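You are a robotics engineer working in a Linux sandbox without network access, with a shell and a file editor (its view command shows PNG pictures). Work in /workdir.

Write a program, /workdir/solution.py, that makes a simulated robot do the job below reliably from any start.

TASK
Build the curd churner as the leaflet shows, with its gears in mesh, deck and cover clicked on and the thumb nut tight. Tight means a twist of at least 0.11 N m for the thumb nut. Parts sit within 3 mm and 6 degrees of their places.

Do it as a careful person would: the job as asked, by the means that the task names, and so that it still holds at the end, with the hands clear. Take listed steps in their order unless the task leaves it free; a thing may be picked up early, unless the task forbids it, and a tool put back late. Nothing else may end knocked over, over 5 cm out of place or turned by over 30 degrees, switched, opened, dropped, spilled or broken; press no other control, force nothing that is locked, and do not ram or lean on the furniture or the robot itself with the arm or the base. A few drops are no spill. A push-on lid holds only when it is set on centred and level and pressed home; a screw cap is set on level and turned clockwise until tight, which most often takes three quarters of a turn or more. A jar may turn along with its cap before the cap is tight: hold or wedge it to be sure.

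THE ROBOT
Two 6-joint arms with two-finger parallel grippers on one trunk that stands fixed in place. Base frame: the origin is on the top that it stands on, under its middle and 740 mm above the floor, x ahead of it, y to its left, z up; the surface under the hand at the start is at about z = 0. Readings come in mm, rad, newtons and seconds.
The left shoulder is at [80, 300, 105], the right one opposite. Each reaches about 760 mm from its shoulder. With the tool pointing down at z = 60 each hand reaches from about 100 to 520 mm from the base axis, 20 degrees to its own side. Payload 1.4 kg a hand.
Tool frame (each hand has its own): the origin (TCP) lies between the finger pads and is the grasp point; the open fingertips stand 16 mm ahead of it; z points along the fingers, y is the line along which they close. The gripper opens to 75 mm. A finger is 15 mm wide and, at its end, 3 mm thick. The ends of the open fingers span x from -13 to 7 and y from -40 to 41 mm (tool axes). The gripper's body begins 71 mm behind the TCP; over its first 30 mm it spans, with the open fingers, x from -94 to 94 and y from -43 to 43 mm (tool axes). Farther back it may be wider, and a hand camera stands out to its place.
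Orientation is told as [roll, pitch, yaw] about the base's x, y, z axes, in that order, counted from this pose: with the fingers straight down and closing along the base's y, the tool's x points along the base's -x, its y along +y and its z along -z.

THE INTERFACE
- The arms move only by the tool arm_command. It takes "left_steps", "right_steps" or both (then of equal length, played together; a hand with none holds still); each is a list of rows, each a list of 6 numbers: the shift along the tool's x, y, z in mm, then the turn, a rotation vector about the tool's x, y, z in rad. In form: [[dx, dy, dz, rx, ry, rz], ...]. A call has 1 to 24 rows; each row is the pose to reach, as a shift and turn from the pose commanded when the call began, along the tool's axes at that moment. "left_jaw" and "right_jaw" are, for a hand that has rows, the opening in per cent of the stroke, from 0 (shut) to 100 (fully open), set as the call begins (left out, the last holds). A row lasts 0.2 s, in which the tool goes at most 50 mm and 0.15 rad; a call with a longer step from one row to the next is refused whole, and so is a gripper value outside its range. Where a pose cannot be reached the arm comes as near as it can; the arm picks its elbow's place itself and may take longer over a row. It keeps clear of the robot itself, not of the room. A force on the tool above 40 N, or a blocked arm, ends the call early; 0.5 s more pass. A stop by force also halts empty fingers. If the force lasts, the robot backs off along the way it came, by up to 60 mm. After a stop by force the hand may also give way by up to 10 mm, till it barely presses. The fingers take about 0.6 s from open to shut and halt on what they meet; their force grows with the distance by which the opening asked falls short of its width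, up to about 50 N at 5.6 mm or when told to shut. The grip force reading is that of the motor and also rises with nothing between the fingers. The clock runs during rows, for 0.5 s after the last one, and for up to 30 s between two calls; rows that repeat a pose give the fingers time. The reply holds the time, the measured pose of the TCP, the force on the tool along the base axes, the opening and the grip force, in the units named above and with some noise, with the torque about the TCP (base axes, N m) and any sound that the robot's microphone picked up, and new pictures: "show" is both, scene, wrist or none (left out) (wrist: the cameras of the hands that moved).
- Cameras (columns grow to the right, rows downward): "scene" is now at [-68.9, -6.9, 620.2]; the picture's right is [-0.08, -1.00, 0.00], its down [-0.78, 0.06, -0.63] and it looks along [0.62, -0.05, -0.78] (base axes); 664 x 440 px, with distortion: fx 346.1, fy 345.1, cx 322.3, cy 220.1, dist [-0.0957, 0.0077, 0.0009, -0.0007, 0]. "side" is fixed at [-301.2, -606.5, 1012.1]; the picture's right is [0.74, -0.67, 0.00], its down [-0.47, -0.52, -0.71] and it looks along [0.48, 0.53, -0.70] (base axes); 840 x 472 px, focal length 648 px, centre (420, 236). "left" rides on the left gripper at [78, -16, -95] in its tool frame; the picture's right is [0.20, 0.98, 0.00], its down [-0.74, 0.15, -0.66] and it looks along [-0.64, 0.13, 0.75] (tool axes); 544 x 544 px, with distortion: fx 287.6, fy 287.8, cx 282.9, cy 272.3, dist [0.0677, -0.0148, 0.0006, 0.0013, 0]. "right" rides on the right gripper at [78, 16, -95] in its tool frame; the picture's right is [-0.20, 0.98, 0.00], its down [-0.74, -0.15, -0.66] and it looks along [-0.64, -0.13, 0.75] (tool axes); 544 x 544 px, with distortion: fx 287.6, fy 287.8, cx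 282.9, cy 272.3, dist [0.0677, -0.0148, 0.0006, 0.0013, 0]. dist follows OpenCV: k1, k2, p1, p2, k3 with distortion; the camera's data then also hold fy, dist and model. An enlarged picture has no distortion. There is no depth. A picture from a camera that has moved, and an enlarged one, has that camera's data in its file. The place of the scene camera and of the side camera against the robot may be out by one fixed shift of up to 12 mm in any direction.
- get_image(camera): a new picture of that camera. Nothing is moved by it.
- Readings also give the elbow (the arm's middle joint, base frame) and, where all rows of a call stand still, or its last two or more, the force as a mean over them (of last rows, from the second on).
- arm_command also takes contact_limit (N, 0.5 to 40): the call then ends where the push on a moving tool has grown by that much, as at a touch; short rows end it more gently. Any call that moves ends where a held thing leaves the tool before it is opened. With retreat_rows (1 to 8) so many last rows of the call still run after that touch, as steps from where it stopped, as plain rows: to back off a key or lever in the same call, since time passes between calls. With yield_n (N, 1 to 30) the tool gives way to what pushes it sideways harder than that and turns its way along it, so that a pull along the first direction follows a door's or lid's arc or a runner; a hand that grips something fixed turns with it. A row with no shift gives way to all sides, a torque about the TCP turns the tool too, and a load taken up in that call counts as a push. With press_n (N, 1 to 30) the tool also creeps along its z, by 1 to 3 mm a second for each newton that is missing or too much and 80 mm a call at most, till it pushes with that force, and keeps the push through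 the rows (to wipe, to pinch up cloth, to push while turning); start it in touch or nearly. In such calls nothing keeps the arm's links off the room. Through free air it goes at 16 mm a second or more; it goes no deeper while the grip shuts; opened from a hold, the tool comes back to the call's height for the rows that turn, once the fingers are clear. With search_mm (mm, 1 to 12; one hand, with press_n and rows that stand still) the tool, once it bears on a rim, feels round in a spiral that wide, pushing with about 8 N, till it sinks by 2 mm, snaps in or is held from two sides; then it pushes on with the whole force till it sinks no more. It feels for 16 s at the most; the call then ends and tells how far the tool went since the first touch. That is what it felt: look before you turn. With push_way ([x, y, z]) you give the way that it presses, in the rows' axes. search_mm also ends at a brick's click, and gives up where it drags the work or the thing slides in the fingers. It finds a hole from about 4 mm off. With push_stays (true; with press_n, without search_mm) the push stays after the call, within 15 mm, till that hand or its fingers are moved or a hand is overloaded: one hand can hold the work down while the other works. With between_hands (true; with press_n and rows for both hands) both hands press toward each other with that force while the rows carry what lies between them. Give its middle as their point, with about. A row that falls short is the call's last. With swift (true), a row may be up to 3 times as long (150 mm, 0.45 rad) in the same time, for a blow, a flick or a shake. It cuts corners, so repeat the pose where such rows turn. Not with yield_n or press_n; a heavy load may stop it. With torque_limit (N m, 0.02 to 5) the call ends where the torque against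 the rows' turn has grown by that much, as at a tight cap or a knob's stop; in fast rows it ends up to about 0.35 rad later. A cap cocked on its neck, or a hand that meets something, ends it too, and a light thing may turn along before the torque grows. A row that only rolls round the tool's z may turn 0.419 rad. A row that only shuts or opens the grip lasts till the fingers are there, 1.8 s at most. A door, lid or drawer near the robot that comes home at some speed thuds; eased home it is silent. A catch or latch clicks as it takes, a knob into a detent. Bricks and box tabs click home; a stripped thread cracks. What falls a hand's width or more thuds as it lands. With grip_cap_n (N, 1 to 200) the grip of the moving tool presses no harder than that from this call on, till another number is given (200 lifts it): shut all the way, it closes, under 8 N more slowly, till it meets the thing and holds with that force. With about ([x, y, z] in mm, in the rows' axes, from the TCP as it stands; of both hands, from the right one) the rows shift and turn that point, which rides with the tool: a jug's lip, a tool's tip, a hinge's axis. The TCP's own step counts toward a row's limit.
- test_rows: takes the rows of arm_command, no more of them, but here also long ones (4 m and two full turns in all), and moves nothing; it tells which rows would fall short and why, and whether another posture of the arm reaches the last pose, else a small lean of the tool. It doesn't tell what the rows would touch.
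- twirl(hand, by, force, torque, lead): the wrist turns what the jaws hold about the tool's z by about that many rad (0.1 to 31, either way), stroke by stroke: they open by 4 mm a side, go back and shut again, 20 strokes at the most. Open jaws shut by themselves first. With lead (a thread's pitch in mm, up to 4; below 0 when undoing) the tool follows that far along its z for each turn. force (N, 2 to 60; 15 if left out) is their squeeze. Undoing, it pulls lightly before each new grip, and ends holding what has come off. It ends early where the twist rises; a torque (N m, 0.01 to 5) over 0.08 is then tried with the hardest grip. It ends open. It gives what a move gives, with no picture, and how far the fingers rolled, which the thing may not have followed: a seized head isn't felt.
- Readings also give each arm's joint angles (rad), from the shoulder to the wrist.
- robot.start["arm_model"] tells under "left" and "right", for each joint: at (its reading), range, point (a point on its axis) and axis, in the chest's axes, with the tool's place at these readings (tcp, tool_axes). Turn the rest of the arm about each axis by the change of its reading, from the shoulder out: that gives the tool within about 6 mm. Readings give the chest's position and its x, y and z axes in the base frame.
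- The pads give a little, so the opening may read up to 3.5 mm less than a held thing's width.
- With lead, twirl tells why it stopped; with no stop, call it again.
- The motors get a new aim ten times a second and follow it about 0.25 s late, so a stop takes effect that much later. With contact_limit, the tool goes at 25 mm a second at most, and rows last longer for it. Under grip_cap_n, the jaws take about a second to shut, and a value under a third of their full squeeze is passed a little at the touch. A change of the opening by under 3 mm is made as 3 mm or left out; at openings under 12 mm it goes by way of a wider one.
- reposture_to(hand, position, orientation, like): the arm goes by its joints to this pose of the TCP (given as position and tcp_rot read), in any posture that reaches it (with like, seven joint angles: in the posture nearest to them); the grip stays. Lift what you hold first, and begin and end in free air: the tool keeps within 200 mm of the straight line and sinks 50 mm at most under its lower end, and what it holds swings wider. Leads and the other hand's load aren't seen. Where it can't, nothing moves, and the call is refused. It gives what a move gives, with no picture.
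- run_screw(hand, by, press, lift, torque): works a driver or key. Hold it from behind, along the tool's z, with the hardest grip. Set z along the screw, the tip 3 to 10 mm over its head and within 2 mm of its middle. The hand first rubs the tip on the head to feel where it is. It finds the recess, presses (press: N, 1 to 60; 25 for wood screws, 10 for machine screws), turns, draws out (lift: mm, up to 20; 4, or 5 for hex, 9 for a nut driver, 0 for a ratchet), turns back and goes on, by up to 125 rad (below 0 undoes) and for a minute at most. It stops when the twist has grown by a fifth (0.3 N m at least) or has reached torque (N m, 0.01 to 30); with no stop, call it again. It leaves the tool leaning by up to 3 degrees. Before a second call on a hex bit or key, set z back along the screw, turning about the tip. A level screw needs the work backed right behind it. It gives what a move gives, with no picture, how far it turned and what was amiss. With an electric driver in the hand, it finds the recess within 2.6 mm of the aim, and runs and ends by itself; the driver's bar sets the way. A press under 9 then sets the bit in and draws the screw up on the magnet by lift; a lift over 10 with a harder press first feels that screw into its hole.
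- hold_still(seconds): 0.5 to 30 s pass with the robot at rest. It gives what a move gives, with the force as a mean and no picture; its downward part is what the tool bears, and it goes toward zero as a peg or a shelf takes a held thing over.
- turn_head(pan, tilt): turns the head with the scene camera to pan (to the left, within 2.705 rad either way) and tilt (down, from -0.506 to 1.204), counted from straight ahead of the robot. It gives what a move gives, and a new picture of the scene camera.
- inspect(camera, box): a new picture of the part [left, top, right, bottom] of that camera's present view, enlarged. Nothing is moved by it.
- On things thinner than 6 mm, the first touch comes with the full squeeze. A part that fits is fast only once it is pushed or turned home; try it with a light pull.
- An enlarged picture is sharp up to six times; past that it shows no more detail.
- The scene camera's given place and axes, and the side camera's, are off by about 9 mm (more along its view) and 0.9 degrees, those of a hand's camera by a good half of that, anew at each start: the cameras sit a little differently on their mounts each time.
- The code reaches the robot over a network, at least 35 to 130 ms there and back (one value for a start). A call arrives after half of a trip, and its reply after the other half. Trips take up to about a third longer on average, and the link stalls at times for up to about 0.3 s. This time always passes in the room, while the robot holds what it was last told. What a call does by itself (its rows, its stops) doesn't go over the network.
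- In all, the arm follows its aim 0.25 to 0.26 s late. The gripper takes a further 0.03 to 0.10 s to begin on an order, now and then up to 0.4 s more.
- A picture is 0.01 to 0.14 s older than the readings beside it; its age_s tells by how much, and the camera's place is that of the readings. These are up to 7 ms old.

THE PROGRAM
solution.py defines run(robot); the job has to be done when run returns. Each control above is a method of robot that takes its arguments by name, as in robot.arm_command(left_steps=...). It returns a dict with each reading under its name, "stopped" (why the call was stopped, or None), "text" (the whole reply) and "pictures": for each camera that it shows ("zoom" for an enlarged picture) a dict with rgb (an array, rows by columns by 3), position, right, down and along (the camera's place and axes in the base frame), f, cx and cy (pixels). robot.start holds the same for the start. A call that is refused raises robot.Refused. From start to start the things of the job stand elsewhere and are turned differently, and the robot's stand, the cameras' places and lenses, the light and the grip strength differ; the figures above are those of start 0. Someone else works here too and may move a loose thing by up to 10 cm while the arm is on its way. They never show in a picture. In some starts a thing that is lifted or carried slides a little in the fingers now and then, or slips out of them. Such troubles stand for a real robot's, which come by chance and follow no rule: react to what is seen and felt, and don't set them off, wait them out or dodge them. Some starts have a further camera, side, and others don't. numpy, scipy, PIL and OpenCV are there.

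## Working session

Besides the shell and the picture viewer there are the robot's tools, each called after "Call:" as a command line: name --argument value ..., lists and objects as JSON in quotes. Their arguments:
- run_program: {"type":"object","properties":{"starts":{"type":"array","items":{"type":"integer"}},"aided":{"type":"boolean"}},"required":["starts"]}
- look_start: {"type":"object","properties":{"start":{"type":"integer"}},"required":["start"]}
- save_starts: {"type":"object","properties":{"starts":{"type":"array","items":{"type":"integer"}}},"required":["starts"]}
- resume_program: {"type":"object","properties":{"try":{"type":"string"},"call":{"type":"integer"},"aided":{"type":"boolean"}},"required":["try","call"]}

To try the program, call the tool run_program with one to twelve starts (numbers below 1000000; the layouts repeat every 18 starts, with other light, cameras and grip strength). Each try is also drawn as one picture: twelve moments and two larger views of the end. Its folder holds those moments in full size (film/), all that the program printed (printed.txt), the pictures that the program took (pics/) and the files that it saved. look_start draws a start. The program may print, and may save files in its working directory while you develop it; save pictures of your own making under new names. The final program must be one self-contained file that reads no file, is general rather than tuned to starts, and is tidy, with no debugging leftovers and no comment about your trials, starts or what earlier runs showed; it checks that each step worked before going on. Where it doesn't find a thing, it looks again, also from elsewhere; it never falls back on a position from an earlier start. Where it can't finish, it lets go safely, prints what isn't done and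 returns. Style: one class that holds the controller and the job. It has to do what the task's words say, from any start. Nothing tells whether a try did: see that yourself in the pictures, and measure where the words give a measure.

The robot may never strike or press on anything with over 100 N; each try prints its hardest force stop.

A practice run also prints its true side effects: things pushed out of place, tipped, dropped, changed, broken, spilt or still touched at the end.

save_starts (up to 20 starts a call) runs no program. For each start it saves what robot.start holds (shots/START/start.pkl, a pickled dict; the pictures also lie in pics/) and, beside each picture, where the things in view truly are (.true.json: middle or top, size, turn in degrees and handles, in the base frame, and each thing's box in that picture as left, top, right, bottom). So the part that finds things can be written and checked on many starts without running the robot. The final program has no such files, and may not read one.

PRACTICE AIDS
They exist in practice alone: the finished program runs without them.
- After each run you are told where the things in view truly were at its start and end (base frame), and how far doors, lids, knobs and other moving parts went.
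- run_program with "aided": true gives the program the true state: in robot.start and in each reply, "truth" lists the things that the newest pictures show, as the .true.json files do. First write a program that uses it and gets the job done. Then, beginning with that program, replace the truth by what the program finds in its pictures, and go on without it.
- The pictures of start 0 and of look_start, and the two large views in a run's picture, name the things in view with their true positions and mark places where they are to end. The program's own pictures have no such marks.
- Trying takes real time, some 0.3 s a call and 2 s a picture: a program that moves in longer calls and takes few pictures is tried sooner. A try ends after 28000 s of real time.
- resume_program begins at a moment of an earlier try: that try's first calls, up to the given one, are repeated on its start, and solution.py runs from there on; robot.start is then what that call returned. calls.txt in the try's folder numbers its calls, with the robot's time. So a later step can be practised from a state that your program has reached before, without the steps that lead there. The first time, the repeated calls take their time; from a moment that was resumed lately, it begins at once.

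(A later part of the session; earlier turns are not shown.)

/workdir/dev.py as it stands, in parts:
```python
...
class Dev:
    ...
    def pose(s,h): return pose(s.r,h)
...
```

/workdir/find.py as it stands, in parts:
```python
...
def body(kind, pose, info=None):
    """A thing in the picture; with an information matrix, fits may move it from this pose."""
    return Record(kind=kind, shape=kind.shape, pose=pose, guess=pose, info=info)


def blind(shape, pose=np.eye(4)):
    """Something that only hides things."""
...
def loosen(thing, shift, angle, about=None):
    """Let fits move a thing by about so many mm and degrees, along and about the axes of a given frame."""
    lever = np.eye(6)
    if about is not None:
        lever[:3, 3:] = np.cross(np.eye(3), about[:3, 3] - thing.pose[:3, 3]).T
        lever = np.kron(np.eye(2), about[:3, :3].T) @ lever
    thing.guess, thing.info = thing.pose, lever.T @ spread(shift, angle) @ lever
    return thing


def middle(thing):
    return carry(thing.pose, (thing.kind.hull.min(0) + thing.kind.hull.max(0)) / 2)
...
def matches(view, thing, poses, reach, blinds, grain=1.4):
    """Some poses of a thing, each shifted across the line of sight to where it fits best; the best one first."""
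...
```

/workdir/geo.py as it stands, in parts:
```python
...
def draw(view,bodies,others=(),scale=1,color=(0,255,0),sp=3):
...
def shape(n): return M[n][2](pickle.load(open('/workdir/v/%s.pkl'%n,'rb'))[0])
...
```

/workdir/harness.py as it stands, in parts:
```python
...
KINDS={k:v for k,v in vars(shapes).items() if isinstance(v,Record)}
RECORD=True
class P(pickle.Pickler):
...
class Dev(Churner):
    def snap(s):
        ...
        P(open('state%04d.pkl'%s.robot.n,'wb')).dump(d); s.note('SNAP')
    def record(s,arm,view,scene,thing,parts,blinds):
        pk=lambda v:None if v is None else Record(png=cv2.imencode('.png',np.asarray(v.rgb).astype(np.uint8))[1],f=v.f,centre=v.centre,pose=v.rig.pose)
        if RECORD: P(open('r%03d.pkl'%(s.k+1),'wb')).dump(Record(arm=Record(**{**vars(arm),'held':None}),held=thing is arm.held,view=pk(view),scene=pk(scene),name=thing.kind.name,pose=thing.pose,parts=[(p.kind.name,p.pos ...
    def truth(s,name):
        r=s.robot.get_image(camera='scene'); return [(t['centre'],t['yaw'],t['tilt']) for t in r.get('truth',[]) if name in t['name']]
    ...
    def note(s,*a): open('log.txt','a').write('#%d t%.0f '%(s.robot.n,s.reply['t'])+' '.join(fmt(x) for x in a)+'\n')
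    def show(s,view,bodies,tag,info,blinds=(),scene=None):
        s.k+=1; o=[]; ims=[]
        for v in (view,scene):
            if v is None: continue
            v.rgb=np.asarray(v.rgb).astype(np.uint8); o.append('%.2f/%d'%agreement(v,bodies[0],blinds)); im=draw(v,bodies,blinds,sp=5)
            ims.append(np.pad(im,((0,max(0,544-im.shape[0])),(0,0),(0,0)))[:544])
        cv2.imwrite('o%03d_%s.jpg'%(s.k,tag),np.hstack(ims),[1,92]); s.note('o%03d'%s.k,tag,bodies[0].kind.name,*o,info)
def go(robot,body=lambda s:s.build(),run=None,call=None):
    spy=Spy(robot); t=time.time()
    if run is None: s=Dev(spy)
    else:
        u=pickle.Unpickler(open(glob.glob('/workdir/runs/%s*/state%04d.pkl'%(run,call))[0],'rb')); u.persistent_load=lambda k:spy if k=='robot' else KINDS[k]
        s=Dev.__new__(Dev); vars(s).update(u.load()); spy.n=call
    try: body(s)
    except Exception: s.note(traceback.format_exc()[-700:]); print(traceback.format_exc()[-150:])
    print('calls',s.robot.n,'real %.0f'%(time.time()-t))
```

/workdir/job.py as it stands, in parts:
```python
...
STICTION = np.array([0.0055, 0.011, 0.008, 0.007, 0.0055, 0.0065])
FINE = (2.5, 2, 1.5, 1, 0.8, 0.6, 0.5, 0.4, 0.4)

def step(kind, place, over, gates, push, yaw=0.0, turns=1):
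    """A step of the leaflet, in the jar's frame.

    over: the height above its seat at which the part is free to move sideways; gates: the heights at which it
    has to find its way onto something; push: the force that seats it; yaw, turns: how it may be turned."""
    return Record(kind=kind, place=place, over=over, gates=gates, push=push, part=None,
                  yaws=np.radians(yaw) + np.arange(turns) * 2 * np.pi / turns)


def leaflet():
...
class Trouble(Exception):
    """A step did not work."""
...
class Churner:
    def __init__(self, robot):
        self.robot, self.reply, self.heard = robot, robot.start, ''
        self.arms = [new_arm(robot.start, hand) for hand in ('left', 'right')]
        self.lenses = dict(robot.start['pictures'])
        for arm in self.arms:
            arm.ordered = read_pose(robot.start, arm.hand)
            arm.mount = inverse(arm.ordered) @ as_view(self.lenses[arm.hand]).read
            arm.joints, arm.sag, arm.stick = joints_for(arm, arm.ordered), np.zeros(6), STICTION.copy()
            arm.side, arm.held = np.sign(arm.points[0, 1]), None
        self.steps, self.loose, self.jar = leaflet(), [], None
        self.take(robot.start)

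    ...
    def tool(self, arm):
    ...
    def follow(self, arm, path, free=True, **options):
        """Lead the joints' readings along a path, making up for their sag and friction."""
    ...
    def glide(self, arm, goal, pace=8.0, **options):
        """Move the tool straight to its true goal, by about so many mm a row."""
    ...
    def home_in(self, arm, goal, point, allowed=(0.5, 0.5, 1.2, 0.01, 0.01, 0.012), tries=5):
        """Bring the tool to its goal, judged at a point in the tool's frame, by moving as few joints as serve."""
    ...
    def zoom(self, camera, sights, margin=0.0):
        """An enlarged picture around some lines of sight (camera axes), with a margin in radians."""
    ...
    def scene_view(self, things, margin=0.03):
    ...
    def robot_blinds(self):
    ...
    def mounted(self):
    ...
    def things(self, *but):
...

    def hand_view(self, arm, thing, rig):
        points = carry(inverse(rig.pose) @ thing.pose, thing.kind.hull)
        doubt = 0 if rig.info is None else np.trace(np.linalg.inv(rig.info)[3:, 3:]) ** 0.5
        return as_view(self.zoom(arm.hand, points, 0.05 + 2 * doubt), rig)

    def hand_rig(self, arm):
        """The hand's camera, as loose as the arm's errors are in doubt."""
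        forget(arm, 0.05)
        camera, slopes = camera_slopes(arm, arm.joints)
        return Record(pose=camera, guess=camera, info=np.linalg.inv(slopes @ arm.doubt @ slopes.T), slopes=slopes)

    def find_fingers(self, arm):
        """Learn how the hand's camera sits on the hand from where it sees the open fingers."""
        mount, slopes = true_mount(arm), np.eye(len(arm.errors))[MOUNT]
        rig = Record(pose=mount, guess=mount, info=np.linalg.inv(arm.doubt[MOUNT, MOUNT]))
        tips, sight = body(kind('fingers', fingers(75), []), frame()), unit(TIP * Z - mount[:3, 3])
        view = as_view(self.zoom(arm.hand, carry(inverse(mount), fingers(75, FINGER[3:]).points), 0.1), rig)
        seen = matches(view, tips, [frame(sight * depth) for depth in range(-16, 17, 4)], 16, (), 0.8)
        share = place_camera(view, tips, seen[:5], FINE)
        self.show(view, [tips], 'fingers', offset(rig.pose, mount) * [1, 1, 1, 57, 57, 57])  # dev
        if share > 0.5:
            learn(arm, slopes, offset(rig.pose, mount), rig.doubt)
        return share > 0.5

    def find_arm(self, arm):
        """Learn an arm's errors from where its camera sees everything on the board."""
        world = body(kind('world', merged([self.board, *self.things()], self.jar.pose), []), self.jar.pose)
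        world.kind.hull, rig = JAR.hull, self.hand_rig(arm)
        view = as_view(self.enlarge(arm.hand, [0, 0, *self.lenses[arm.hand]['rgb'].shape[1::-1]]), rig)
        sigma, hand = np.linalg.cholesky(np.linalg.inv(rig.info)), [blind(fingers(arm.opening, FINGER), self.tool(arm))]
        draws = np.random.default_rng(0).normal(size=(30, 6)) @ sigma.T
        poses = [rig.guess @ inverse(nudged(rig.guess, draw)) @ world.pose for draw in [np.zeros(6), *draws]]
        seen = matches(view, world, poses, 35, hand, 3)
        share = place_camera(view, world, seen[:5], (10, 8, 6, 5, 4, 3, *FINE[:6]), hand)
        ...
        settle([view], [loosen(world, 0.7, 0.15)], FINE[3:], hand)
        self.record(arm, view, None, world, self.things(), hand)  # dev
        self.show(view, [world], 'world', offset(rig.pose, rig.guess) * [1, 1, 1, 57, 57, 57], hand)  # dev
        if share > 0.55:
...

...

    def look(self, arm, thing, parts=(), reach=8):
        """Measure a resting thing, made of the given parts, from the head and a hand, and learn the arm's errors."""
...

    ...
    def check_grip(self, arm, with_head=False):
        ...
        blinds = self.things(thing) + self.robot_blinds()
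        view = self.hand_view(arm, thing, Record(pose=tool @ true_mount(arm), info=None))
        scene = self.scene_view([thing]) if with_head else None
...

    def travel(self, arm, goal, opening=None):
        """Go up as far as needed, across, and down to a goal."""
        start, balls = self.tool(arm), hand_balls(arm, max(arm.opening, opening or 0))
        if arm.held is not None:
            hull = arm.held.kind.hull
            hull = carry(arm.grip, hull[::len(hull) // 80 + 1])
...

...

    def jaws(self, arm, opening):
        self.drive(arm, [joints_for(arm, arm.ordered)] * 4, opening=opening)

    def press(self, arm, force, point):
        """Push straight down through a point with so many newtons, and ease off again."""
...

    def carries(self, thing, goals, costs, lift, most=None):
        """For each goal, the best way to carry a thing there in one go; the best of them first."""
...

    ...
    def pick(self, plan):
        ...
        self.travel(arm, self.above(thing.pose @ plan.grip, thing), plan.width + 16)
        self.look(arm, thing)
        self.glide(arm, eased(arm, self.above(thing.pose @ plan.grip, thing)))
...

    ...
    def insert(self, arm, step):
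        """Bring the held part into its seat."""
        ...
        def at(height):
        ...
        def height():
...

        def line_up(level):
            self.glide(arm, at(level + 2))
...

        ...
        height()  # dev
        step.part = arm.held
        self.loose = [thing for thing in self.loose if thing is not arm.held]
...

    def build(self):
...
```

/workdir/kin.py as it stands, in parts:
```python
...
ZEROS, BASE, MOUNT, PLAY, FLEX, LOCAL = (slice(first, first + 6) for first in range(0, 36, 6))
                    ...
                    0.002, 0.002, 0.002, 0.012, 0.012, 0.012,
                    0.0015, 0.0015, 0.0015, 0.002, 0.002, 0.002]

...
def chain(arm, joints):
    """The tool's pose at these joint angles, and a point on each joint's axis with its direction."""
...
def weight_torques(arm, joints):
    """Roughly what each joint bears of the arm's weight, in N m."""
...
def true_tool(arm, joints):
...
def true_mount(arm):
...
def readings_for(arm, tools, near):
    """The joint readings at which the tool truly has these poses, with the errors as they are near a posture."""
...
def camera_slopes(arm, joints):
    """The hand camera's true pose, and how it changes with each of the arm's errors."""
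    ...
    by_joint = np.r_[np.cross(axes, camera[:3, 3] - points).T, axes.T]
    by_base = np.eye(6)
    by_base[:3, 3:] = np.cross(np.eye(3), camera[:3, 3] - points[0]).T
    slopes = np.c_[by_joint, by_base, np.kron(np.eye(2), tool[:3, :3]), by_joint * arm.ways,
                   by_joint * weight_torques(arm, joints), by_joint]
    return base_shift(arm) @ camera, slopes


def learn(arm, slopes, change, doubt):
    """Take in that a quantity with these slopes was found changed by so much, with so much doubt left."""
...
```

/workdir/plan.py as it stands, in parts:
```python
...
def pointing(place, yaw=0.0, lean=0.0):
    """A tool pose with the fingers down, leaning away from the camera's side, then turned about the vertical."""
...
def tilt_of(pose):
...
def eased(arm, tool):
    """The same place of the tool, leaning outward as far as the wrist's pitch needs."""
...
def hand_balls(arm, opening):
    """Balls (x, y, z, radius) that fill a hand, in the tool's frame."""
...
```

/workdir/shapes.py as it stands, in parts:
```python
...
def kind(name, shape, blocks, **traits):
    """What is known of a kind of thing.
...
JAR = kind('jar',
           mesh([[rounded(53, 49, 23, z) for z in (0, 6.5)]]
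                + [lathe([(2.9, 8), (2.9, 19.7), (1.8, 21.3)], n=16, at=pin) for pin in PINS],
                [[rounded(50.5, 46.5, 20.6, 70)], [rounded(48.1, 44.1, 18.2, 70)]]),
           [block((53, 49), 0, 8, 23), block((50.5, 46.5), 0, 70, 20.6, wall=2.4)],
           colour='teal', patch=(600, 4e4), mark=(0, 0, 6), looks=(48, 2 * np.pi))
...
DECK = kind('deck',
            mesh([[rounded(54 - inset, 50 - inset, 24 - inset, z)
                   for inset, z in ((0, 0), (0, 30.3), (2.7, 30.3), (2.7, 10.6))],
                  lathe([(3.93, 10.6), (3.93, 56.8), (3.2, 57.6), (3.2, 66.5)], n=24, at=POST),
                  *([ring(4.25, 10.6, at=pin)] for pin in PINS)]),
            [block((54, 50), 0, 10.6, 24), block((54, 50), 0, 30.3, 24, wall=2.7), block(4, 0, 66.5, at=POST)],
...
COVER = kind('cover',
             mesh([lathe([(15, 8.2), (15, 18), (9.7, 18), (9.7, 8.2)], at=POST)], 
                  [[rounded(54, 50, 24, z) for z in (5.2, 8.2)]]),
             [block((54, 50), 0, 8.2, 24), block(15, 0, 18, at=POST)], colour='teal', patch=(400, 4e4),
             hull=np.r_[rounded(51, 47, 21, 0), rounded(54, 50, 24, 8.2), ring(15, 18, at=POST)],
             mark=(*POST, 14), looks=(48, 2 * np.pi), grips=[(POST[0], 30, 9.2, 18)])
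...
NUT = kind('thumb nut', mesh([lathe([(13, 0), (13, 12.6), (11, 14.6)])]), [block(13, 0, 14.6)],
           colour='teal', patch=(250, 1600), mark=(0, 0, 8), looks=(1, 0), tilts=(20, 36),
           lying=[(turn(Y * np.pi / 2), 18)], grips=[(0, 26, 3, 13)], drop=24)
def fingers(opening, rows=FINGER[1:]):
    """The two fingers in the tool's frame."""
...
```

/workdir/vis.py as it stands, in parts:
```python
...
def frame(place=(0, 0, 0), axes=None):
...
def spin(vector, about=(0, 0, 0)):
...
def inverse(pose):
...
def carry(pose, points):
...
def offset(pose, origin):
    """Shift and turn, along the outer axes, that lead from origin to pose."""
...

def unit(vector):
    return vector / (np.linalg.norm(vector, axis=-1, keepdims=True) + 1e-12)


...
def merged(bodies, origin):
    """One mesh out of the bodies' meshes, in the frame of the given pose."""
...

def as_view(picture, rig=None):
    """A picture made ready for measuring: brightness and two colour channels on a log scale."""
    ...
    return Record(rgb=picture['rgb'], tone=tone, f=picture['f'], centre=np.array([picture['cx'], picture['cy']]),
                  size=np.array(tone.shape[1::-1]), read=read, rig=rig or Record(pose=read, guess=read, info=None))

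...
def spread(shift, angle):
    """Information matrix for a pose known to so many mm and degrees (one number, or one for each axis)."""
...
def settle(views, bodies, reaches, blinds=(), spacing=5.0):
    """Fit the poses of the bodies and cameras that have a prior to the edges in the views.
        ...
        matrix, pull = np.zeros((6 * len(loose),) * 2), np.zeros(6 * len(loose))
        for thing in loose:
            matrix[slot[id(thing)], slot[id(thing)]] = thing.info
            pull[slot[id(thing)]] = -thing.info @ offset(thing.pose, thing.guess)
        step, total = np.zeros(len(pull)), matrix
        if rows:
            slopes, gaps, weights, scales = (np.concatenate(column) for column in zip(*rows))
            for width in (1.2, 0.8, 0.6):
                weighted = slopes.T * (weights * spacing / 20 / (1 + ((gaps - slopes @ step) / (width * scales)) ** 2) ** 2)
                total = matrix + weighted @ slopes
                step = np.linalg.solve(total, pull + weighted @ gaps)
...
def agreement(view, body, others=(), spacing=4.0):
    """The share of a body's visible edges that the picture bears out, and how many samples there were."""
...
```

View /workdir/v/a.png

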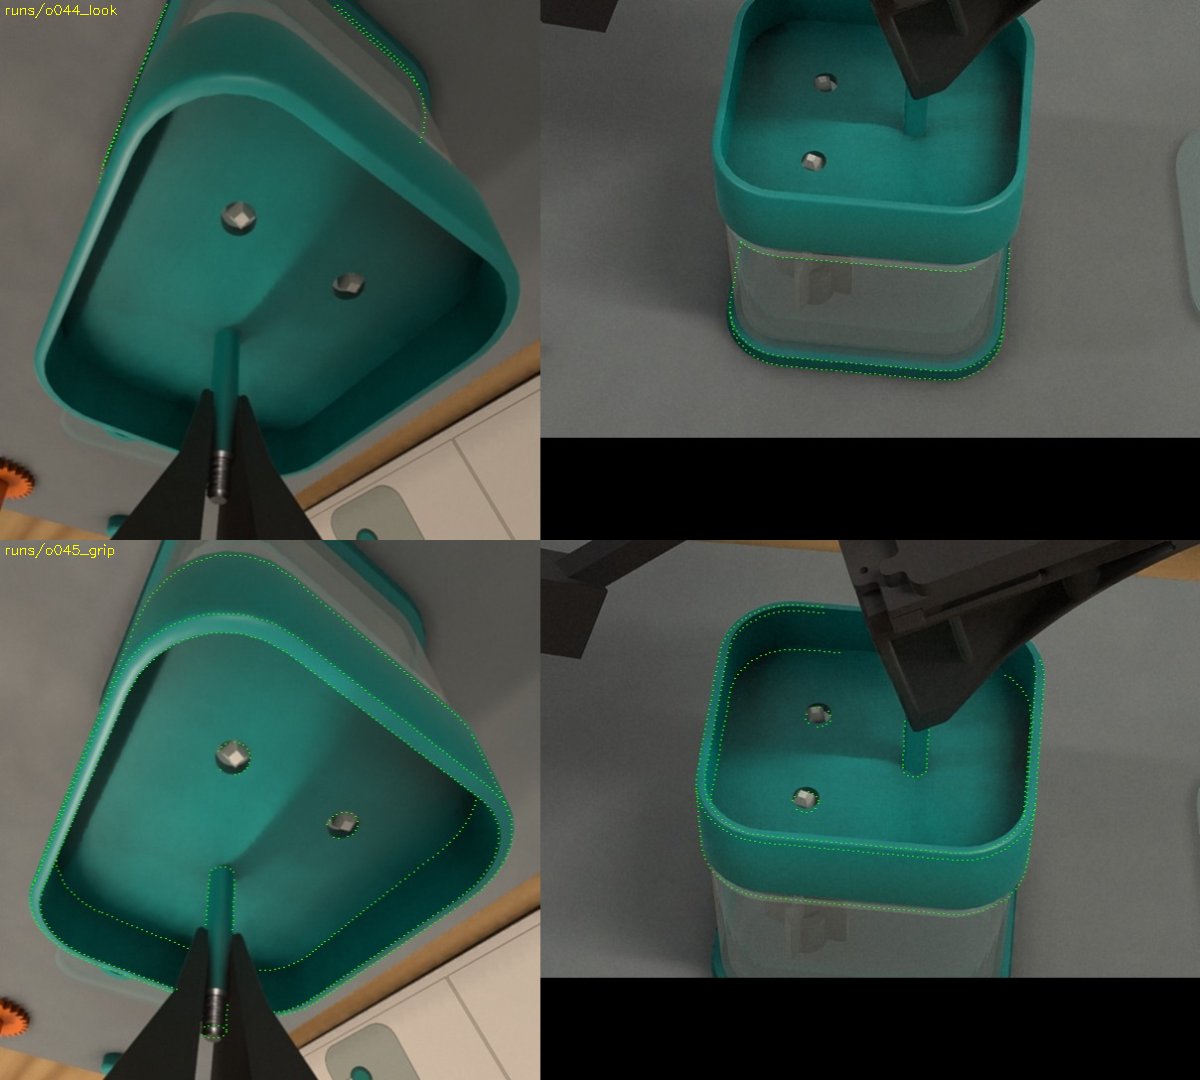

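```bash
cd /workdir && python - <<'E'
import re
s=open('vis.py').read()
old=s[s.index("        for thing in loose:\n            matrix[slot"):s.index("        step, total = np.zeros(len(pull)), matrix")]
new='''        for thing in loose:
            slopes, guess = np.zeros((6, len(pull))), thing.guess
            slopes[:, slot[id(thing)]] = np.eye(6)
            if id(thing.rides) in slot:
                guess = thing.rides.pose @ inverse(thing.rides.guess) @ guess
                slopes[:, slot[id(thing.rides)]] = -lever(thing.rides.pose[:3, 3], thing.pose[:3, 3])
            matrix += slopes.T @ thing.info @ slopes
            pull -= slopes.T @ thing.info @ offset(thing.pose, guess)
'''
s=s.replace(old,new)
s=s.replace('''def unit(vector):''','''def lever(origin, point):
    """The matrix that tells a small shift and turn of a rigid thing at one point from those at another."""
    matrix = np.eye(6)
    matrix[:3, 3:] = np.cross(np.eye(3), point - origin).T
    return matrix


def unit(vector):''')
s=s.replace("rig=rig or Record(pose=read, guess=read, info=None))","rig=rig or rig_at(read))")
s=s.replace('''def as_view(picture, rig=None):''','''def rig_at(pose, info=None, **more):
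    """A camera's place; with an information matrix, fits may move it."""
    return Record(pose=pose, guess=pose, info=info, rides=None, **more)


def as_view(picture, rig=None):''')
open('vis.py','w').write(s)
s=open('find.py').read()
s=s.replace("guess=pose, info=info)\n\n\ndef blind","guess=pose, info=info, rides=None)\n\n\ndef blind")
old=s[s.index("    lever = np.eye(6)\n    if about"):s.index("    return thing\n\n\ndef middle")]
new='''    slopes = np.eye(6)
    if about is not None:
        slopes = np.kron(np.eye(2), about[:3, :3].T) @ lever(thing.pose[:3, 3], about[:3, 3])
    thing.guess, thing.info = thing.pose, slopes.T @ spread(shift, angle) @ slopes
'''
s=s.replace(old,new)
open('find.py','w').write(s)
s=open('kin.py').read()
s=s.replace('''    by_base = np.eye(6)
    by_base[:3, 3:] = np.cross(np.eye(3), camera[:3, 3] - points[0]).T
    slopes = np.c_[by_joint, by_base, np.kron(np.eye(2), tool[:3, :3]), by_joint * arm.ways,
                   by_joint * weight_torques(arm, joints), by_joint]''','''    slopes = np.c_[by_joint, lever(points[0], camera[:3, 3]), np.kron(np.eye(2), tool[:3, :3]),
                   by_joint * arm.ways, by_joint * weight_torques(arm, joints), by_joint]''')
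open('kin.py','w').write(s)
s=open('job.py').read()
s=s.replace("Record(pose=camera, guess=camera, info=np.linalg.inv(slopes @ arm.doubt @ slopes.T), slopes=slopes)","rig_at(camera, np.linalg.inv(slopes @ arm.doubt @ slopes.T), slopes=slopes)")
s=s.replace("Record(pose=mount, guess=mount, info=np.linalg.inv(arm.doubt[MOUNT, MOUNT]))","rig_at(mount, np.linalg.inv(arm.doubt[MOUNT, MOUNT]))")
s=s.replace("Record(pose=tool @ true_mount(arm), info=None)","rig_at(tool @ true_mount(arm))")
open('job.py','w').write(s)
E
cat geo.py | head -80; cat > rec.py <<'E'
# load look records
import pickle,glob
from harness import *
BY={v.name:v for v in KINDS.values() if hasattr(v,'name')}
def load(run,k):
    u=pickle.Unpickler(open(glob.glob('/workdir/runs/%s*/r%03d.pkl'%(run,k))[0],'rb')); u.persistent_load=lambda k:KINDS[k]
    r=u.load()
    def vw(v):
        if v is None: return None
        rgb=cv2.imdecode(v.png,1); p=v.pose
        return as_view(dict(rgb=rgb,f=v.f,cx=v.centre[0],cy=v.centre[1],position=p[:3,3],right=p[:3,0],down=p[:3,1],along=p[:3,2]))
    r.view,r.scene=vw(r.view),vw(r.scene)
    r.blinds=[body(BY[a],p) if isinstance(a,str) else blind(a,p) for a,p in r.blinds]
    r.parts=[body(BY[a],p) for a,p in r.parts]
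    r.thing=body(BY[r.name],r.pose) if r.name in BY else body(kind(r.name,merged(r.parts,r.pose),[]),r.pose)
    return r
D=np.array([1,1,1,57.3,57.3,57.3])
E
cat > t8.py <<'E'
from rec import *
for k in (30,32,34,36,38,44):
    a,b=load('015',k),load('015',k+1)
    arm=a.arm; cam,sl=camera_slopes(arm,arm.joints)
    doubt=sl@arm.doubt@sl.T
    rig=rig_at(cam,np.linalg.inv(doubt*4)); 
    deck=b.thing; deck.pose=cam@inverse(b.view.rig.pose)@deck.pose
    a.view.rig=b.view.rig=rig; b.scene.rig=a.scene.rig
    bl=[x for x in b.blinds if getattr(x,'kind',None) is not JAR]
    jar=loosen(a.thing,[3,3,.2],[.1,.1,4]); loosen(deck,2,3); deck.rides=rig
    for v in (a.view,b.view,a.scene,b.scene): pass
    settle([a.view,a.scene,b.scene],[jar,deck],(5,4,3,3,2.5)+FINE,bl)
    print(k,np.sqrt(np.diag(doubt))[:3],offset(rig.pose,cam)*D,offset(deck.pose,jar.pose)*D,'%.2f %.2f %.2f %.2f'%tuple(agreement(v,t,bl+[jar,deck])[0] for v,t in((a.view,jar),(a.scene,jar),(a.view,deck),(b.scene,deck))))
    if k==44:
        for v in (a.view,b.scene): v.rgb=np.asarray(v.rgb).astype(np.uint8)
        cv2.imwrite('v/a.png',np.hstack([np.pad(im,((0,544-im.shape[0]),(0,0),(0,0))) for im in (draw(a.view,[jar,deck],bl,sp=5),draw(b.scene,[jar,deck],bl,sp=5))]))
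E
python t8.py
```

```text
# dev: parametric models and multi-view shape fit
from vis import *
from kt import load
from tile import tile
import json
def blade(p,k):
    o=np.array([[2,p['b0']],[p['br']-p['bc'],p['b0']],[p['br']-.3*p['bc'],p['b0']+.3*p['bc']],[p['br'],p['b0']+p['bc']],[p['br'],p['b1']-1.2],[p['br']-.35,p['b1']-.2],[p['br']-1.3,p['b1']+.7],[2,p['b2']]])
    R=turn(Z*k*np.pi/2)
    return [np.c_[o[:,0],np.full(len(o),y),o[:,1]]@R.T for y in (p['bt'],-p['bt'])]
q=2**.5
M={}
M['beater']=(dict(hr=7.5,h1=16.1,h2=18.5,hr2=5,sr=4.05,s1=66.6,sq=2.8,s2=80.8,top=84,tq=1.4,br=15.85,b0=4.4,bc=3,b1=29.3,b2=36.2,bt=1),['top'],
  lambda p:mesh([lathe([(p['hr'],0),(p['hr'],p['h1']),(p['hr2'],p['h2'])]),lathe([(p['sr'],p['h2']),(p['sr'],p['s1'])],n=24),
     lathe([(p['sq']*q,p['s1']),(p['sq']*q,p['s2']),(p['tq']*q,p['top'])],n=4,phase=np.pi/4)]+[blade(p,k) for k in range(4)]))
M['small']=(dict(r0=9.8,w0=1.58,w1=1.4,r2=14,w2=.54,h=8,hr=7.5,top=17,sq=3.05,ph=0),['r2'],
  lambda p:mesh([[teeth(12,[(p['r0'],p['w0']),(12,p['w1']),(p['r2'],p['w2'])],z,p['ph']) for z in (0,p['h'])],lathe([(p['hr'],p['h']),(p['hr'],p['top'])]),[ring(p['sq']*q,p['top'],4,phase=np.pi/4)]]))
M['big']=(dict(r0=23.8,w0=1.6,w1=1.4,r2=28,w2=.54,h=8,hr=9,h1=35,hex=7.5,top=45,bore=4.2,ph=0,hp=.52),['r2','ph'],
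  lambda p:mesh([[teeth(26,[(p['r0'],p['w0']),(26,p['w1']),(p['r2'],p['w2'])],z,p['ph']) for z in (0,p['h'])],lathe([(p['hr'],p['h']),(p['hr'],p['h1'])]),lathe([(p['hex'],p['h1']),(p['hex'],p['top'])],n=6,phase=p['hp']),[ring(p['bore'],p['top'])]]))
M['crank']=(dict(r=12,h=10.8,hex=7.9,hp=.52,L=52.5,aw=6,a0=0,a1=6,kr=9,k1=8,nr=6,n1=10,n2=20,gr=9.3,g2=26,tr=5.4,top=30),['r','a0'],
  lambda p:mesh([lathe([(p['r'],0),(p['r'],p['h'])]),[ring(p['hex'],p['h'],6,phase=p['hp'])],[np.array([[10,-p['aw'],z],[p['L']-4,-p['aw'],z],[p['L']-4,p['aw'],z],[10,p['aw'],z]]) for z in (p['a0'],p['a1'])],
     lathe([(p['kr'],0),(p['kr'],p['k1']),(p['nr'],p['n1']),(p['nr']+.2,p['n1']+2),(p['gr'],p['n2']),(p['gr'],p['g2']),((p['gr']*.7+.3*p['tr']),p['g2']*.3+.7*p['top']),(p['tr'],p['top'])],at=(p['L'],0))]))
M['nut']=(dict(r=13,h=13,r2=11,top=15),['r'],lambda p:mesh([lathe([(p['r'],0),(p['r'],p['h']),(p['r2'],p['top'])])]))
M['deck']=(dict(a=54,b=50,r=24,h=30.3,w=2.7,fl=10.6,px=14,pr=3.9,p1=56.8,tr=3.2,top=66.5,hx=-20.2,hy=18,hr=4.3),['a'],
  lambda p:mesh([[rounded(p['a']-i,p['b']-i,p['r']-i,z) for i,z in((0,0),(0,p['h']),(p['w'],p['h']),(p['w'],p['fl']))],lathe([(p['pr'],p['fl']),(p['pr'],p['p1']),(p['tr'],p['p1']+.8),(p['tr'],p['top'])],n=24,at=(p['px'],0))]+[[ring(p['hr'],p['fl'],at=(p['hx'],s*p['hy']))] for s in(1,-1)]))
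M['cover']=(dict(a=54,b=50,r=24,z0=4,z1=7,px=14,br=15,top=18,ir=9.4),['a','top'],
  lambda p:mesh([lathe([(p['br'],p['z1']),(p['br'],p['top']),(p['ir'],p['top']),(p['ir'],p['z1'])],at=(p['px'],0))],[[rounded(p['a'],p['b'],p['r'],z) for z in(p['z0'],p['z1'])]]))
M['jar']=(dict(a=54,b=50,r=24,h=5,wa=51,wb=47,wr=21,top=70,t=2.4,fl=7,hx=-20.2,hy=18,pr=3,p1=18,p2=20,tr=1.6),['top'],
  lambda p:mesh([[rounded(p['a'],p['b'],p['r'],z) for z in(0,p['h'])]]+[lathe([(p['pr'],p['fl']),(p['pr'],p['p1']),(p['tr'],p['p2'])],n=16,at=(p['hx'],s*p['hy'])) for s in(1,-1)],
     [[rounded(p['wa'],p['wb'],p['wr'],p['top'])],[rounded(p['wa']-p['t'],p['wb']-p['t'],p['wr']-p['t'],p['top'])]]))
def draw(view,bodies,others=(),scale=1,color=(0,255,0),sp=3):
    im=cv2.resize(view.rgb[:,:,::-1].copy(),None,fx=scale,fy=scale,interpolation=cv2.INTER_CUBIC)
    for b in bodies:
        s=outline(view,b,list(bodies)+list(others),sp)
        for u in project(view,carry(b.pose,s.points))*scale:
            im[int(u[1]),int(u[0])]=color; im[int(u[1]),min(int(u[0])+1,im.shape[1]-1)]=color
    return im
def shift_search(view,body,R=150,k=4):
    t=cv2.GaussianBlur(cv2.resize(view.tone,None,fx=1/k,fy=1/k,interpolation=cv2.INTER_AREA),(0,0),.6)
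    gx=cv2.Sobel(t,-1,1,0)/8; gy=cv2.Sobel(t,-1,0,1)/8
    r=R//k
    maps=[]
    for a in np.arange(8)*np.pi/8:
        g=np.linalg.norm(gx*np.cos(a)+gy*np.sin(a),axis=2); h=np.linalg.norm(-gx*np.sin(a)+gy*np.cos(a),axis=2)
        maps.append(np.pad((g*g-h*h)/(g*g+h*h+.02**2),2*r))
    big=Record(**vars(view)); big.centre=view.centre+R; big.size=view.size+2*R
    s=outline(big,body,(),6); px,n=edge_pixels(big,body.pose,s); px=(px/k).astype(int)
    o=np.round(np.arctan2(n[:,1],n[:,0])/np.pi*8).astype(int)%8
    S=np.zeros((2*r+1,2*r+1))
    for (x,y),a in zip(px,o):
        m=maps[a][y:y+2*r+1,x:x+2*r+1]
        if m.shape==S.shape: S+=m
    y,x=np.unravel_index(S.argmax(),S.shape)
    return np.array([x-r,y-r])*k,S.max()/len(px)
def aim(view,body,d):
    c=view.rig.pose[:3,3]; P=carry(body.pose,body.shape.points.mean(0)); u=project(view,P)
    r1=unit(view.rig.pose[:3,:3]@np.r_[(u-view.centre)/view.f,1]); r2=unit(view.rig.pose[:3,:3]@np.r_[(u+d-view.centre)/view.f,1])
    return spin(np.cross(r1,r2),c)@body.pose
def shape_fit(name,views,poses,p,free,sched=(6,4,3,2,1.5,1.2,1,1),prior=.5):
    _,fixed,fn=M[name]; keys=[k for k in p if k not in fixed] if free is True else list(free or []); p0=dict(p); P0=[x.copy() for x in poses]
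    for reach in sched:
        sh=fn(p); dV=[(fn({**p,k:p[k]+.01}).points-sh.points)/.01 for k in keys]
        N=6*len(views)+len(keys); H=np.zeros((N,N)); g=np.zeros(N); res=[]
        for i,v in enumerate(views):
            b=Record(shape=sh,pose=poses[i]); s=outline(v,b,(),3); px,n=edge_pixels(v,b.pose,s); d,w=edge_offsets(v,px,n,reach)
            W=carry(b.pose,s.points); L=carry(inverse(v.rig.pose),W)
            G=(v.f/L[:,2:]*np.c_[n,-(n*L[:,:2]).sum(1)/L[:,2]])@v.rig.pose[:3,:3].T
            Jm=np.zeros((len(d),N)); Jm[:,6*i:6*i+6]=np.c_[G,np.cross(W-b.pose[:3,3],G)]
            for j,dv in enumerate(dV):
                e=dv[s.ends[:,0]]*(1-s.part[:,None])+dv[s.ends[:,1]]*s.part[:,None]
                Jm[:,6*len(views)+j]=(G*(e@b.pose[:3,:3].T)).sum(1)
            w=w/(1+(d/(.7*reach))**2)**2; res.append(np.median(np.abs(d)))
            H+=Jm.T@(Jm*w[:,None]); g+=Jm.T@(w*d)
            pr=1/np.array([15,15,15,.05,.05,.1])**2; H[6*i:6*i+6,6*i:6*i+6]+=np.diag(pr); g[6*i:6*i+6]-=pr*offset(poses[i],P0[i])
        for j,k in enumerate(keys): H[6*len(views)+j,6*len(views)+j]+=1/prior**2
        x=np.linalg.solve(H,g)
        for i in range(len(views)): poses[i]=nudged(poses[i],x[6*i:6*i+6])
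        for j,k in enumerate(keys): p[k]+=x[6*len(views)+j]
    return res
TR={'beater':([257,190,9],103,0),'small':([210,-4,0],-151,0),'big':([308,-275,9],-134,0),'crank':([295,344,9],93,-25),'deck':([464,263,9],75,0),'cover':([378,-132,9],-174,0),'nut':([423,-295,9],0,0),'jar':([345,40,9],-90,0)}
PAT={'beater':'beaterc','small':'gears','big':'gearb','crank':'crankc','deck':'deckg','cover':'coverg','nut':'nutt','jar':'jarc'}
30 [0.6 0.6 0.6] [ 1.4  1.6  0.4 -0.3  0.1  0. ] [ 2.3  0.3 87.1 -0.6 -0.   0.2] 0.64 0.76 0.64 0.83
32 [0.4 0.4 0.5] [ 1.2  1.1 -0.1 -0.2  0.2 -0.1] [ 1.4 -0.2 85.4 -0.9  0.3 -0.4] 0.63 0.77 0.64 0.84
34 [0.4 0.4 0.5] [ 1.5  0.7  0.3 -0.4  0.1 -0.1] [ 1.  -1.1 86.4 -0.4 -0.2 -0.1] 0.44 0.76 0.65 0.83
36 [0.5 0.5 0.5] [ 0.1  0.1  0.4 -0.4  0.1 -0.3] [-1.   0.1 74.5 -0.   0.2 -0.4] 0.41 0.77 0.65 0.86
38 [0.4 0.4 0.5] [ 1.   1.2  0.6 -0.4  0.1 -0.1] [ 0.1 -0.6 73.5  0.  -0.1  0.4] 0.57 0.75 0.62 0.81
44 [0.4 0.4 0.5] [ 1.8  0.7 -1.3 -0.2 -0.4  0. ] [ 0.5  1.3 75.2  0.5 -0.4  0.3] 0.67 0.37 0.62 0.82
```

```bash
cd /workdir && python - <<'E'
s=open('job.py').read()
a=s.index("    def hand_view(self, arm, thing, rig):"); b=s.index("    def hand_rig(self, arm):")
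s=s[:a]+'''    def hand_view(self, arm, things, rig):
        points = np.concatenate([carry(inverse(rig.pose) @ thing.pose, thing.kind.hull) for thing in things])
        doubt = 0 if rig.info is None else np.trace(np.linalg.inv(rig.info)[3:, 3:]) ** 0.5
        return as_view(self.zoom(arm.hand, points, 0.04 + 2 * doubt), rig)

'''+s[b:]
a=s.index("    def look(self, arm, thing"); b=s.index("    def travel(self")
s=s[:a]+'''    def look(self, arms, thing, parts=(), reach=8):
        """Measure a resting thing, made of the given parts, and what the first hand holds; learn the arms' errors."""
        held = [] if arms[0].held is None else [self.check_grip(arms[0])]
        blinds, before = self.things(thing, *parts) + self.robot_blinds(), thing.pose
        flat = tilt_of(before) < 0.03
        loosen(thing, [3, 3, 0.2 if flat else 1.5], [0.1, 0.1, 4] if flat else 5, frame(middle(thing)))
        turned = [spin(Z * angle, middle(thing)) for angle in (0, -0.06, 0.06)]
        scene = self.scene_view([thing, *held])
        if agreement(scene, thing, blinds)[0] < 0.45:
            thing.pose = matches(scene, thing, [pose @ before for pose in turned], reach, blinds)[0]
        settle([scene], [thing], FINE, blinds)
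        share, count = agreement(scene, thing, blinds)
        if share < 0.4 or count < 25:
            thing.pose = before
        views = [self.hand_view(arm, [thing], self.hand_rig(arm)) for arm in arms]
        for view in views:
            if not held or view is not views[0] or held[0].kind is not DECK:
                seen = matches(view, thing, [pose @ thing.pose for pose in turned], reach, blinds, 0.8)[0]
                view.rig.pose = thing.pose @ inverse(seen) @ view.rig.pose
        rigs = [view.rig for view in views]
        for part in held:
            part.info, part.rides = np.linalg.inv(part.doubt), rigs[0]
            part.guess, part.pose = part.pose, rigs[0].pose @ inverse(rigs[0].guess) @ part.pose
            if part.kind is DECK:
                settle([scene], held + [Record(**{**vars(thing), 'info': None})][:0], (5, 4, 3, 2.5), blinds + [thing], rigs=rigs[:1])
        views += [scene] if held or share > 0.4 and count >= 25 else []
        settle(views, [thing, *held], FINE, blinds)
        if len(thing.kind.aliases):
            aliases = [body(thing.kind, thing.pose @ spin(Z * angle)) for angle in (0, *thing.kind.aliases)]
            change = inverse(thing.pose) @ max(aliases, key=lambda alias: agreement(views[0], alias, blinds)[0]).pose
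            thing.pose, thing.guess = thing.pose @ change, thing.guess @ change
            settle(views, [thing], FINE[3:], blinds)
        shares, counts = np.array([agreement(view, thing, blinds) for view in views]).T
        self.record(arms, views, thing, parts, held, blinds)  # dev
        self.show(views, [thing, *held], 'look', np.r_[offset(rigs[0].pose, rigs[0].guess) * [1, 1, 1, 57, 57, 57], offset(thing.pose, before)[[0, 1, 2, 5]] * [1, 1, 1, 57]], blinds)  # dev
        for part in (thing, *held):
            part.info = part.rides = None
        if shares @ counts < 0.35 * counts.sum() + 5:
            thing.pose = before
            raise Trouble('the %s is not where it was' % thing.kind.name)
        for arm, rig in zip(arms, rigs):
            learn(arm, rig.slopes, offset(rig.pose, rig.guess), rig.doubt)
        for part in held:
            arms[0].grip = inverse(self.tool(arms[0])) @ part.pose

    def assembly(self):
        """The jar and what is clicked onto it, as one thing; and its parts."""
        parts = [self.jar] + [part for part in self.mounted() if part.kind in (DECK, COVER)]
        return body(kind('churner', merged(parts, self.jar.pose), []), self.jar.pose), parts

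    def look_at_jar(self, arm):
        whole, parts = self.assembly()
        self.look([arm] + [other for other in self.arms if other.watching], whole, parts)
        change = whole.pose @ inverse(self.jar.pose)
        for part in [self.jar, *self.mounted()]:
            part.pose = change @ part.pose

    def check_grip(self, arm):
        """Measure how the held thing sits between the fingers."""
        thing, tool = arm.held, self.tool(arm)
        if arm.opening < arm.width - 5:
            arm.held = None
            raise Trouble('the %s is not in the hand' % thing.kind.name)
        pinch = carry(arm.grip, arm.pinch)
        centred = frame(-pinch[1] * Y) @ spin(np.cross(arm.grip[:3, 2], unit(arm.grip[:3, 2] * [1, 0, 1])), pinch) @ arm.grip
        thing.pose = tool @ centred
        site = frame(carry(thing.pose, arm.pinch), np.c_[np.cross(tool[:3, 1], thing.pose[:3, 2]), tool[:3, 1], thing.pose[:3, 2]])
        loosen(thing, [2, 0.25, 2], [0.5, 4, 5], site)
        blinds = self.things(thing) + self.robot_blinds()
        view = self.hand_view(arm, [thing], rig_at(tool @ true_mount(arm)))
        poses = [site @ spin(Y * angle) @ inverse(site) @ thing.pose for angle in (0, -0.06, 0.06, -0.12, 0.12)]
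        thing.pose = matches(view, thing, poses, 6, blinds, 0.6)[0]
        settle([view], [thing], FINE, blinds)
        thing.info, share = None, agreement(view, thing, blinds)[0]
        self.record([arm], [view], None, (), [thing], blinds)  # dev
        self.show([view], [thing], 'grip', offset(inverse(tool) @ thing.pose, arm.grip) * [1, 1, 1, 57, 57, 57], blinds)  # dev
        if share < 0.3:
            raise Trouble('the %s is not seen in the hand' % thing.kind.name)
        arm.grip = inverse(tool) @ thing.pose
        return thing

'''+s[b:]
s=s.replace("                settle([scene], held + [Record(**{**vars(thing), 'info': None})][:0], (5, 4, 3, 2.5), blinds + [thing], rigs=rigs[:1])\n","                settle([scene, views[0]], held, (5, 4, 3, 2.5), blinds + [thing])\n")
s=s.replace("self.show(view, [tips], 'fingers'","self.show([view], [tips], 'fingers'").replace("        self.record(arm, view, None, world, self.things(), hand)  # dev\n","").replace("self.show(view, [world]","self.show([view], [world]")
s=s.replace("arm.side, arm.held = np.sign(arm.points[0, 1]), None","arm.side, arm.held, arm.watching = np.sign(arm.points[0, 1]), None, False")
s=s.replace('''        start, balls = self.tool(arm), hand_balls(arm, max(arm.opening, opening or 0))
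''','''        start, balls = self.tool(arm), hand_balls(arm, max(arm.opening, opening or 0))
        arm.watching = False
''')
s=s.replace('''    def jaws(self, arm, opening):''','''    def other(self, arm):
        return self.arms[arm is self.arms[0]]

    def watch(self, arm):
        """Bring a free hand to where its camera sees the jar from the side."""
        if not arm.watching:
            place = self.jar.pose[:3, 3] + [0, 230 * arm.side, 160]
            self.travel(arm, eased(arm, pointing(place, -arm.side * np.pi / 2, 0.45)), 75)
            arm.watching = True

    def jaws(self, arm, opening):''')
s=s.replace("self.look(arm, thing)","self.look([arm], thing)")
a=s.index("        def line_up(level):"); b=s.index("        step.part = arm.held")
s=s[:a]+'''        def line_up(gate):
            """Stop just over a gate, where the shoulder alone can lower the part through it."""
            self.glide(arm, at(gate + 4))
            for _ in range(3):
                self.look_at_jar(arm)
                before, joints = arm.joints, readings_for(arm, at(gate), arm.joints)
                self.home_in(arm, true_tool(arm, joints + 3 * self.lift_rate(arm)), arm.grip[:3, 3], FINELY, 8)
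                height()  # dev
                if np.abs(arm.joints - before).max() < 0.008:
                    break

        self.travel(arm, at(step.over + 4))
        self.watch(self.other(arm))
        if step.over > step.gates[0] + 15:
            self.look_at_jar(arm)
            self.glide(arm, at(step.over))
        if step.kind is NUT:
            line_up(step.gates[0])
            self.snap()  # dev
            return
        gates, self.heard = step.gates, ''
        for _ in range(8 + len(gates)):
            line_up(gates[0])
            levels = np.linspace(gates[0] - 2.5, max(gates[0] - 7, -1.5), 3)
            self.follow(arm, [*(arm.joints - drop * self.lift_rate(arm) for drop in (1.5, 3, 4.5, 4.5)),
                              *readings_for(arm, np.array([at(level) for level in levels]), arm.joints)], free=False)
            if len(gates) == 1 and (height() < gates[0] - 3 or step.clicks):
                self.glide(arm, at(-1), 2.5, free=False)
                self.press(arm, step.push, (self.tool(arm) @ arm.grip)[:3, 3])
                if 'snap' in self.heard if step.clicks else height() < 2:
                    break
            gates = [gate for gate in step.gates if gate < height() + 3] or step.gates[-1:]
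        else:
            raise Trouble('the %s does not go in' % step.kind.name)
        height()  # dev
'''+s[b:]
s=s.replace('''    def carries(self, thing''','''    def lift_rate(self, arm):
        """The turn of the shoulder alone that lifts the tool by a millimetre."""
        tool, points, axes = chain(arm, arm.joints)
        return np.eye(6)[1] / np.cross(axes[1], tool[:3, 3] - points[1])[2]

    def carries(self, thing''')
s=s.replace("FINE = (2.5","FINELY = (0.35, 0.35, 1.0, 0.008, 0.008, 0.008)\nFINE = (2.5")
s=s.replace("push=push, part=None,","push=push, part=None, clicks=push > 10,")
open('job.py','w').write(s)
s=open('harness.py').read()
a=s.index("    def record(s"); b=s.index("    def truth(s")
s=s[:a]+'''    def record(s,arms,views,thing,parts,held,blinds):
        pk=lambda v:Record(png=cv2.imencode('.png',np.asarray(v.rgb).astype(np.uint8))[1],f=v.f,centre=v.centre,pose=v.rig.pose)
        nm=lambda b:(b.kind.name if hasattr(b,'kind') else b.shape,b.pose)
        if RECORD: P(open('r%03d.pkl'%(s.k+1),'wb')).dump(Record(arms=[Record(**{**vars(a),'held':None}) for a in arms],views=[pk(v) for v in views],thing=thing and nm(thing),parts=[nm(p) for p in parts],held=[nm(p) for p in held],blinds=[nm(b) for b in blinds]))
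'''+s[b:]
a=s.index("    def show(s"); b=s.index("def go(robot")
s=s[:a]+'''    def show(s,views,bodies,tag,info,blinds=()):
        s.k+=1; o=[]; ims=[]
        for v in views:
            v.rgb=np.asarray(v.rgb).astype(np.uint8); o.append(','.join('%.0f/%d'%((100,1)*np.array(agreement(v,b,blinds))).__iter__().__length_hint__() if 0 else '%.0f/%d'%tuple(np.array(agreement(v,b,blinds))*[100,1]) for b in bodies)); im=draw(v,bodies,blinds,sp=5)
            ims.append(np.pad(im,((0,max(0,544-im.shape[0])),(0,0),(0,0)))[:544])
        cv2.imwrite('o%03d_%s.jpg'%(s.k,tag),np.hstack(ims),[1,92]); s.note('o%03d'%s.k,tag,bodies[0].kind.name,*o,info)
'''.replace("'%.0f/%d'%((100,1)*np.array(agreement(v,b,blinds))).__iter__().__length_hint__() if 0 else ","")+s[b:]
open('harness.py','w').write(s)
s=open('rec.py').read()
a=s.index("    r.view,r.scene=")
s=s[:a]+'''    r.views=[vw(v) for v in r.views]
    mk=lambda l:[body(BY[a],p) if isinstance(a,str) else blind(a,p) for a,p in l]
    r.blinds,r.parts,r.held=mk(r.blinds),mk(r.parts),mk(r.held)
    r.blinds=[b for b in r.blinds if not any(np.allclose(b.pose,h.pose) and b.shape is h.shape for h in r.held)]
    if r.thing: n,p=r.thing; r.thing=body(BY[n],p) if n in BY else body(kind(n,merged(r.parts,p),[]),p)
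    return r
D=np.array([1,1,1,57.3,57.3,57.3])
'''
open('rec.py','w').write(s)
s=open('kin.py').read()
s=s.replace("0.0015, 0.0015, 0.0015, 0.002, 0.002, 0.002]","0.0025, 0.0025, 0.0025, 0.004, 0.004, 0.004]")
open('kin.py','w').write(s)
E
cat > solution.py <<'E'
import sys
sys.path.insert(0,'/workdir')
from harness import *
def body_(s):
    for a in s.arms: a.watching=False
    s.steps=[Record(**{**vars(n),'part':o.part}) for n,o in zip(leaflet(),s.steps)]
    for t in s.things()+[s.board,s.head]: t.rides=None
    s.build()
def run(robot): go(robot,body_,run='015',call=118)
E
ls runs/015_start0/state*; sed -n 117,120p runs/015_start0/calls.txt | cut -c1-100
```

```text
runs/015_start0/state0041.pkl
runs/015_start0/state0083.pkl
runs/015_start0/state0118.pkl
runs/015_start0/state0212.pkl
117 186.9 s inspect
118 187.1 s inspect
119 192.8 s arm_command
120 196.2 s arm_command
```

Call:
resume_program --try "015_start0" --call 118

```text
start 0: the program ran to its end; ended at 387 s after 213 calls; force stops 0; side effects: ch deck is still touched; picture: runs/016_start0/film.png
truly, at the start (base frame, mm): churner beater middle [257.0, 190.0, 51.0], turned 103.0 degrees; small gear middle [216.0, -131.0, 14.0], turned -146.0 degrees; churner beater middle [276.0, 260.0, 51.0], turned 71.0 degrees; small gear middle [210.0, -4.0, 9.0], turned -151.0 degrees; big gear middle [308.0, -275.0, 32.0], turned -134.0 degrees; churner crank middle [295.0, 344.0, 24.0], turned 93.0 degrees; gear deck middle [464.0, 263.0, 43.0], turned 75.0 degrees; gear cover middle [378.0, -132.0, 18.0], turned -174.0 degrees; thumb nut middle [423.0, -295.0, 17.0], turned -177.0 degrees; churner jar middle [345.0, 40.0, 44.0], turned -90.0 degrees; churner work board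 middle [375.0, 40.0, 12.0], turned -90.0 degrees; purple stock tumbler middle [680.0, -425.0, 45.0], turned 90.0 degrees; blue stock tumbler middle [585.0, 575.0, 45.0], turned 90.0 degrees; churner leaflet middle [652.0, -38.0, 133.0], turned -90.0 degrees; red stock tumbler middle [675.0, -510.0, 45.0], turned 90.0 degrees; yellow stock tumbler middle [685.0, 505.0, 45.0], turned 90.0 degrees
truly, at the end (base frame, mm): churner beater middle [327.0, 61.0, 58.0], turned 76.0 degrees; small gear middle [215.0, -131.0, 14.0], turned -146.0 degrees; churner beater middle [363.0, 61.0, 58.0], turned 15.0 degrees; small gear middle [210.0, -4.0, 9.0], turned -151.0 degrees; big gear middle [308.0, -275.0, 32.0], turned -134.0 degrees; churner crank middle [295.0, 344.0, 24.0], turned 93.0 degrees; gear deck middle [343.0, 42.0, 119.0], turned -90.0 degrees; gear cover middle [378.0, -132.0, 18.0], turned -174.0 degrees; thumb nut middle [423.0, -295.0, 17.0], turned -177.0 degrees; churner jar middle [345.0, 40.0, 44.0], turned -90.0 degrees; churner work board middle [375.0, 40.0, 12.0], turned -90.0 degrees; churner leaflet middle [652.0, -38.0, 133.0], turned -90.0 degrees; purple stock tumbler middle [680.0, -425.0, 45.0], turned 90.0 degrees
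e "/workdir/job.py", line 323, in look
    raise Trouble('the %s is not where it was' % thing.kind.name)
job.Trouble: the churner is not where it was

calls 331 real 372
```

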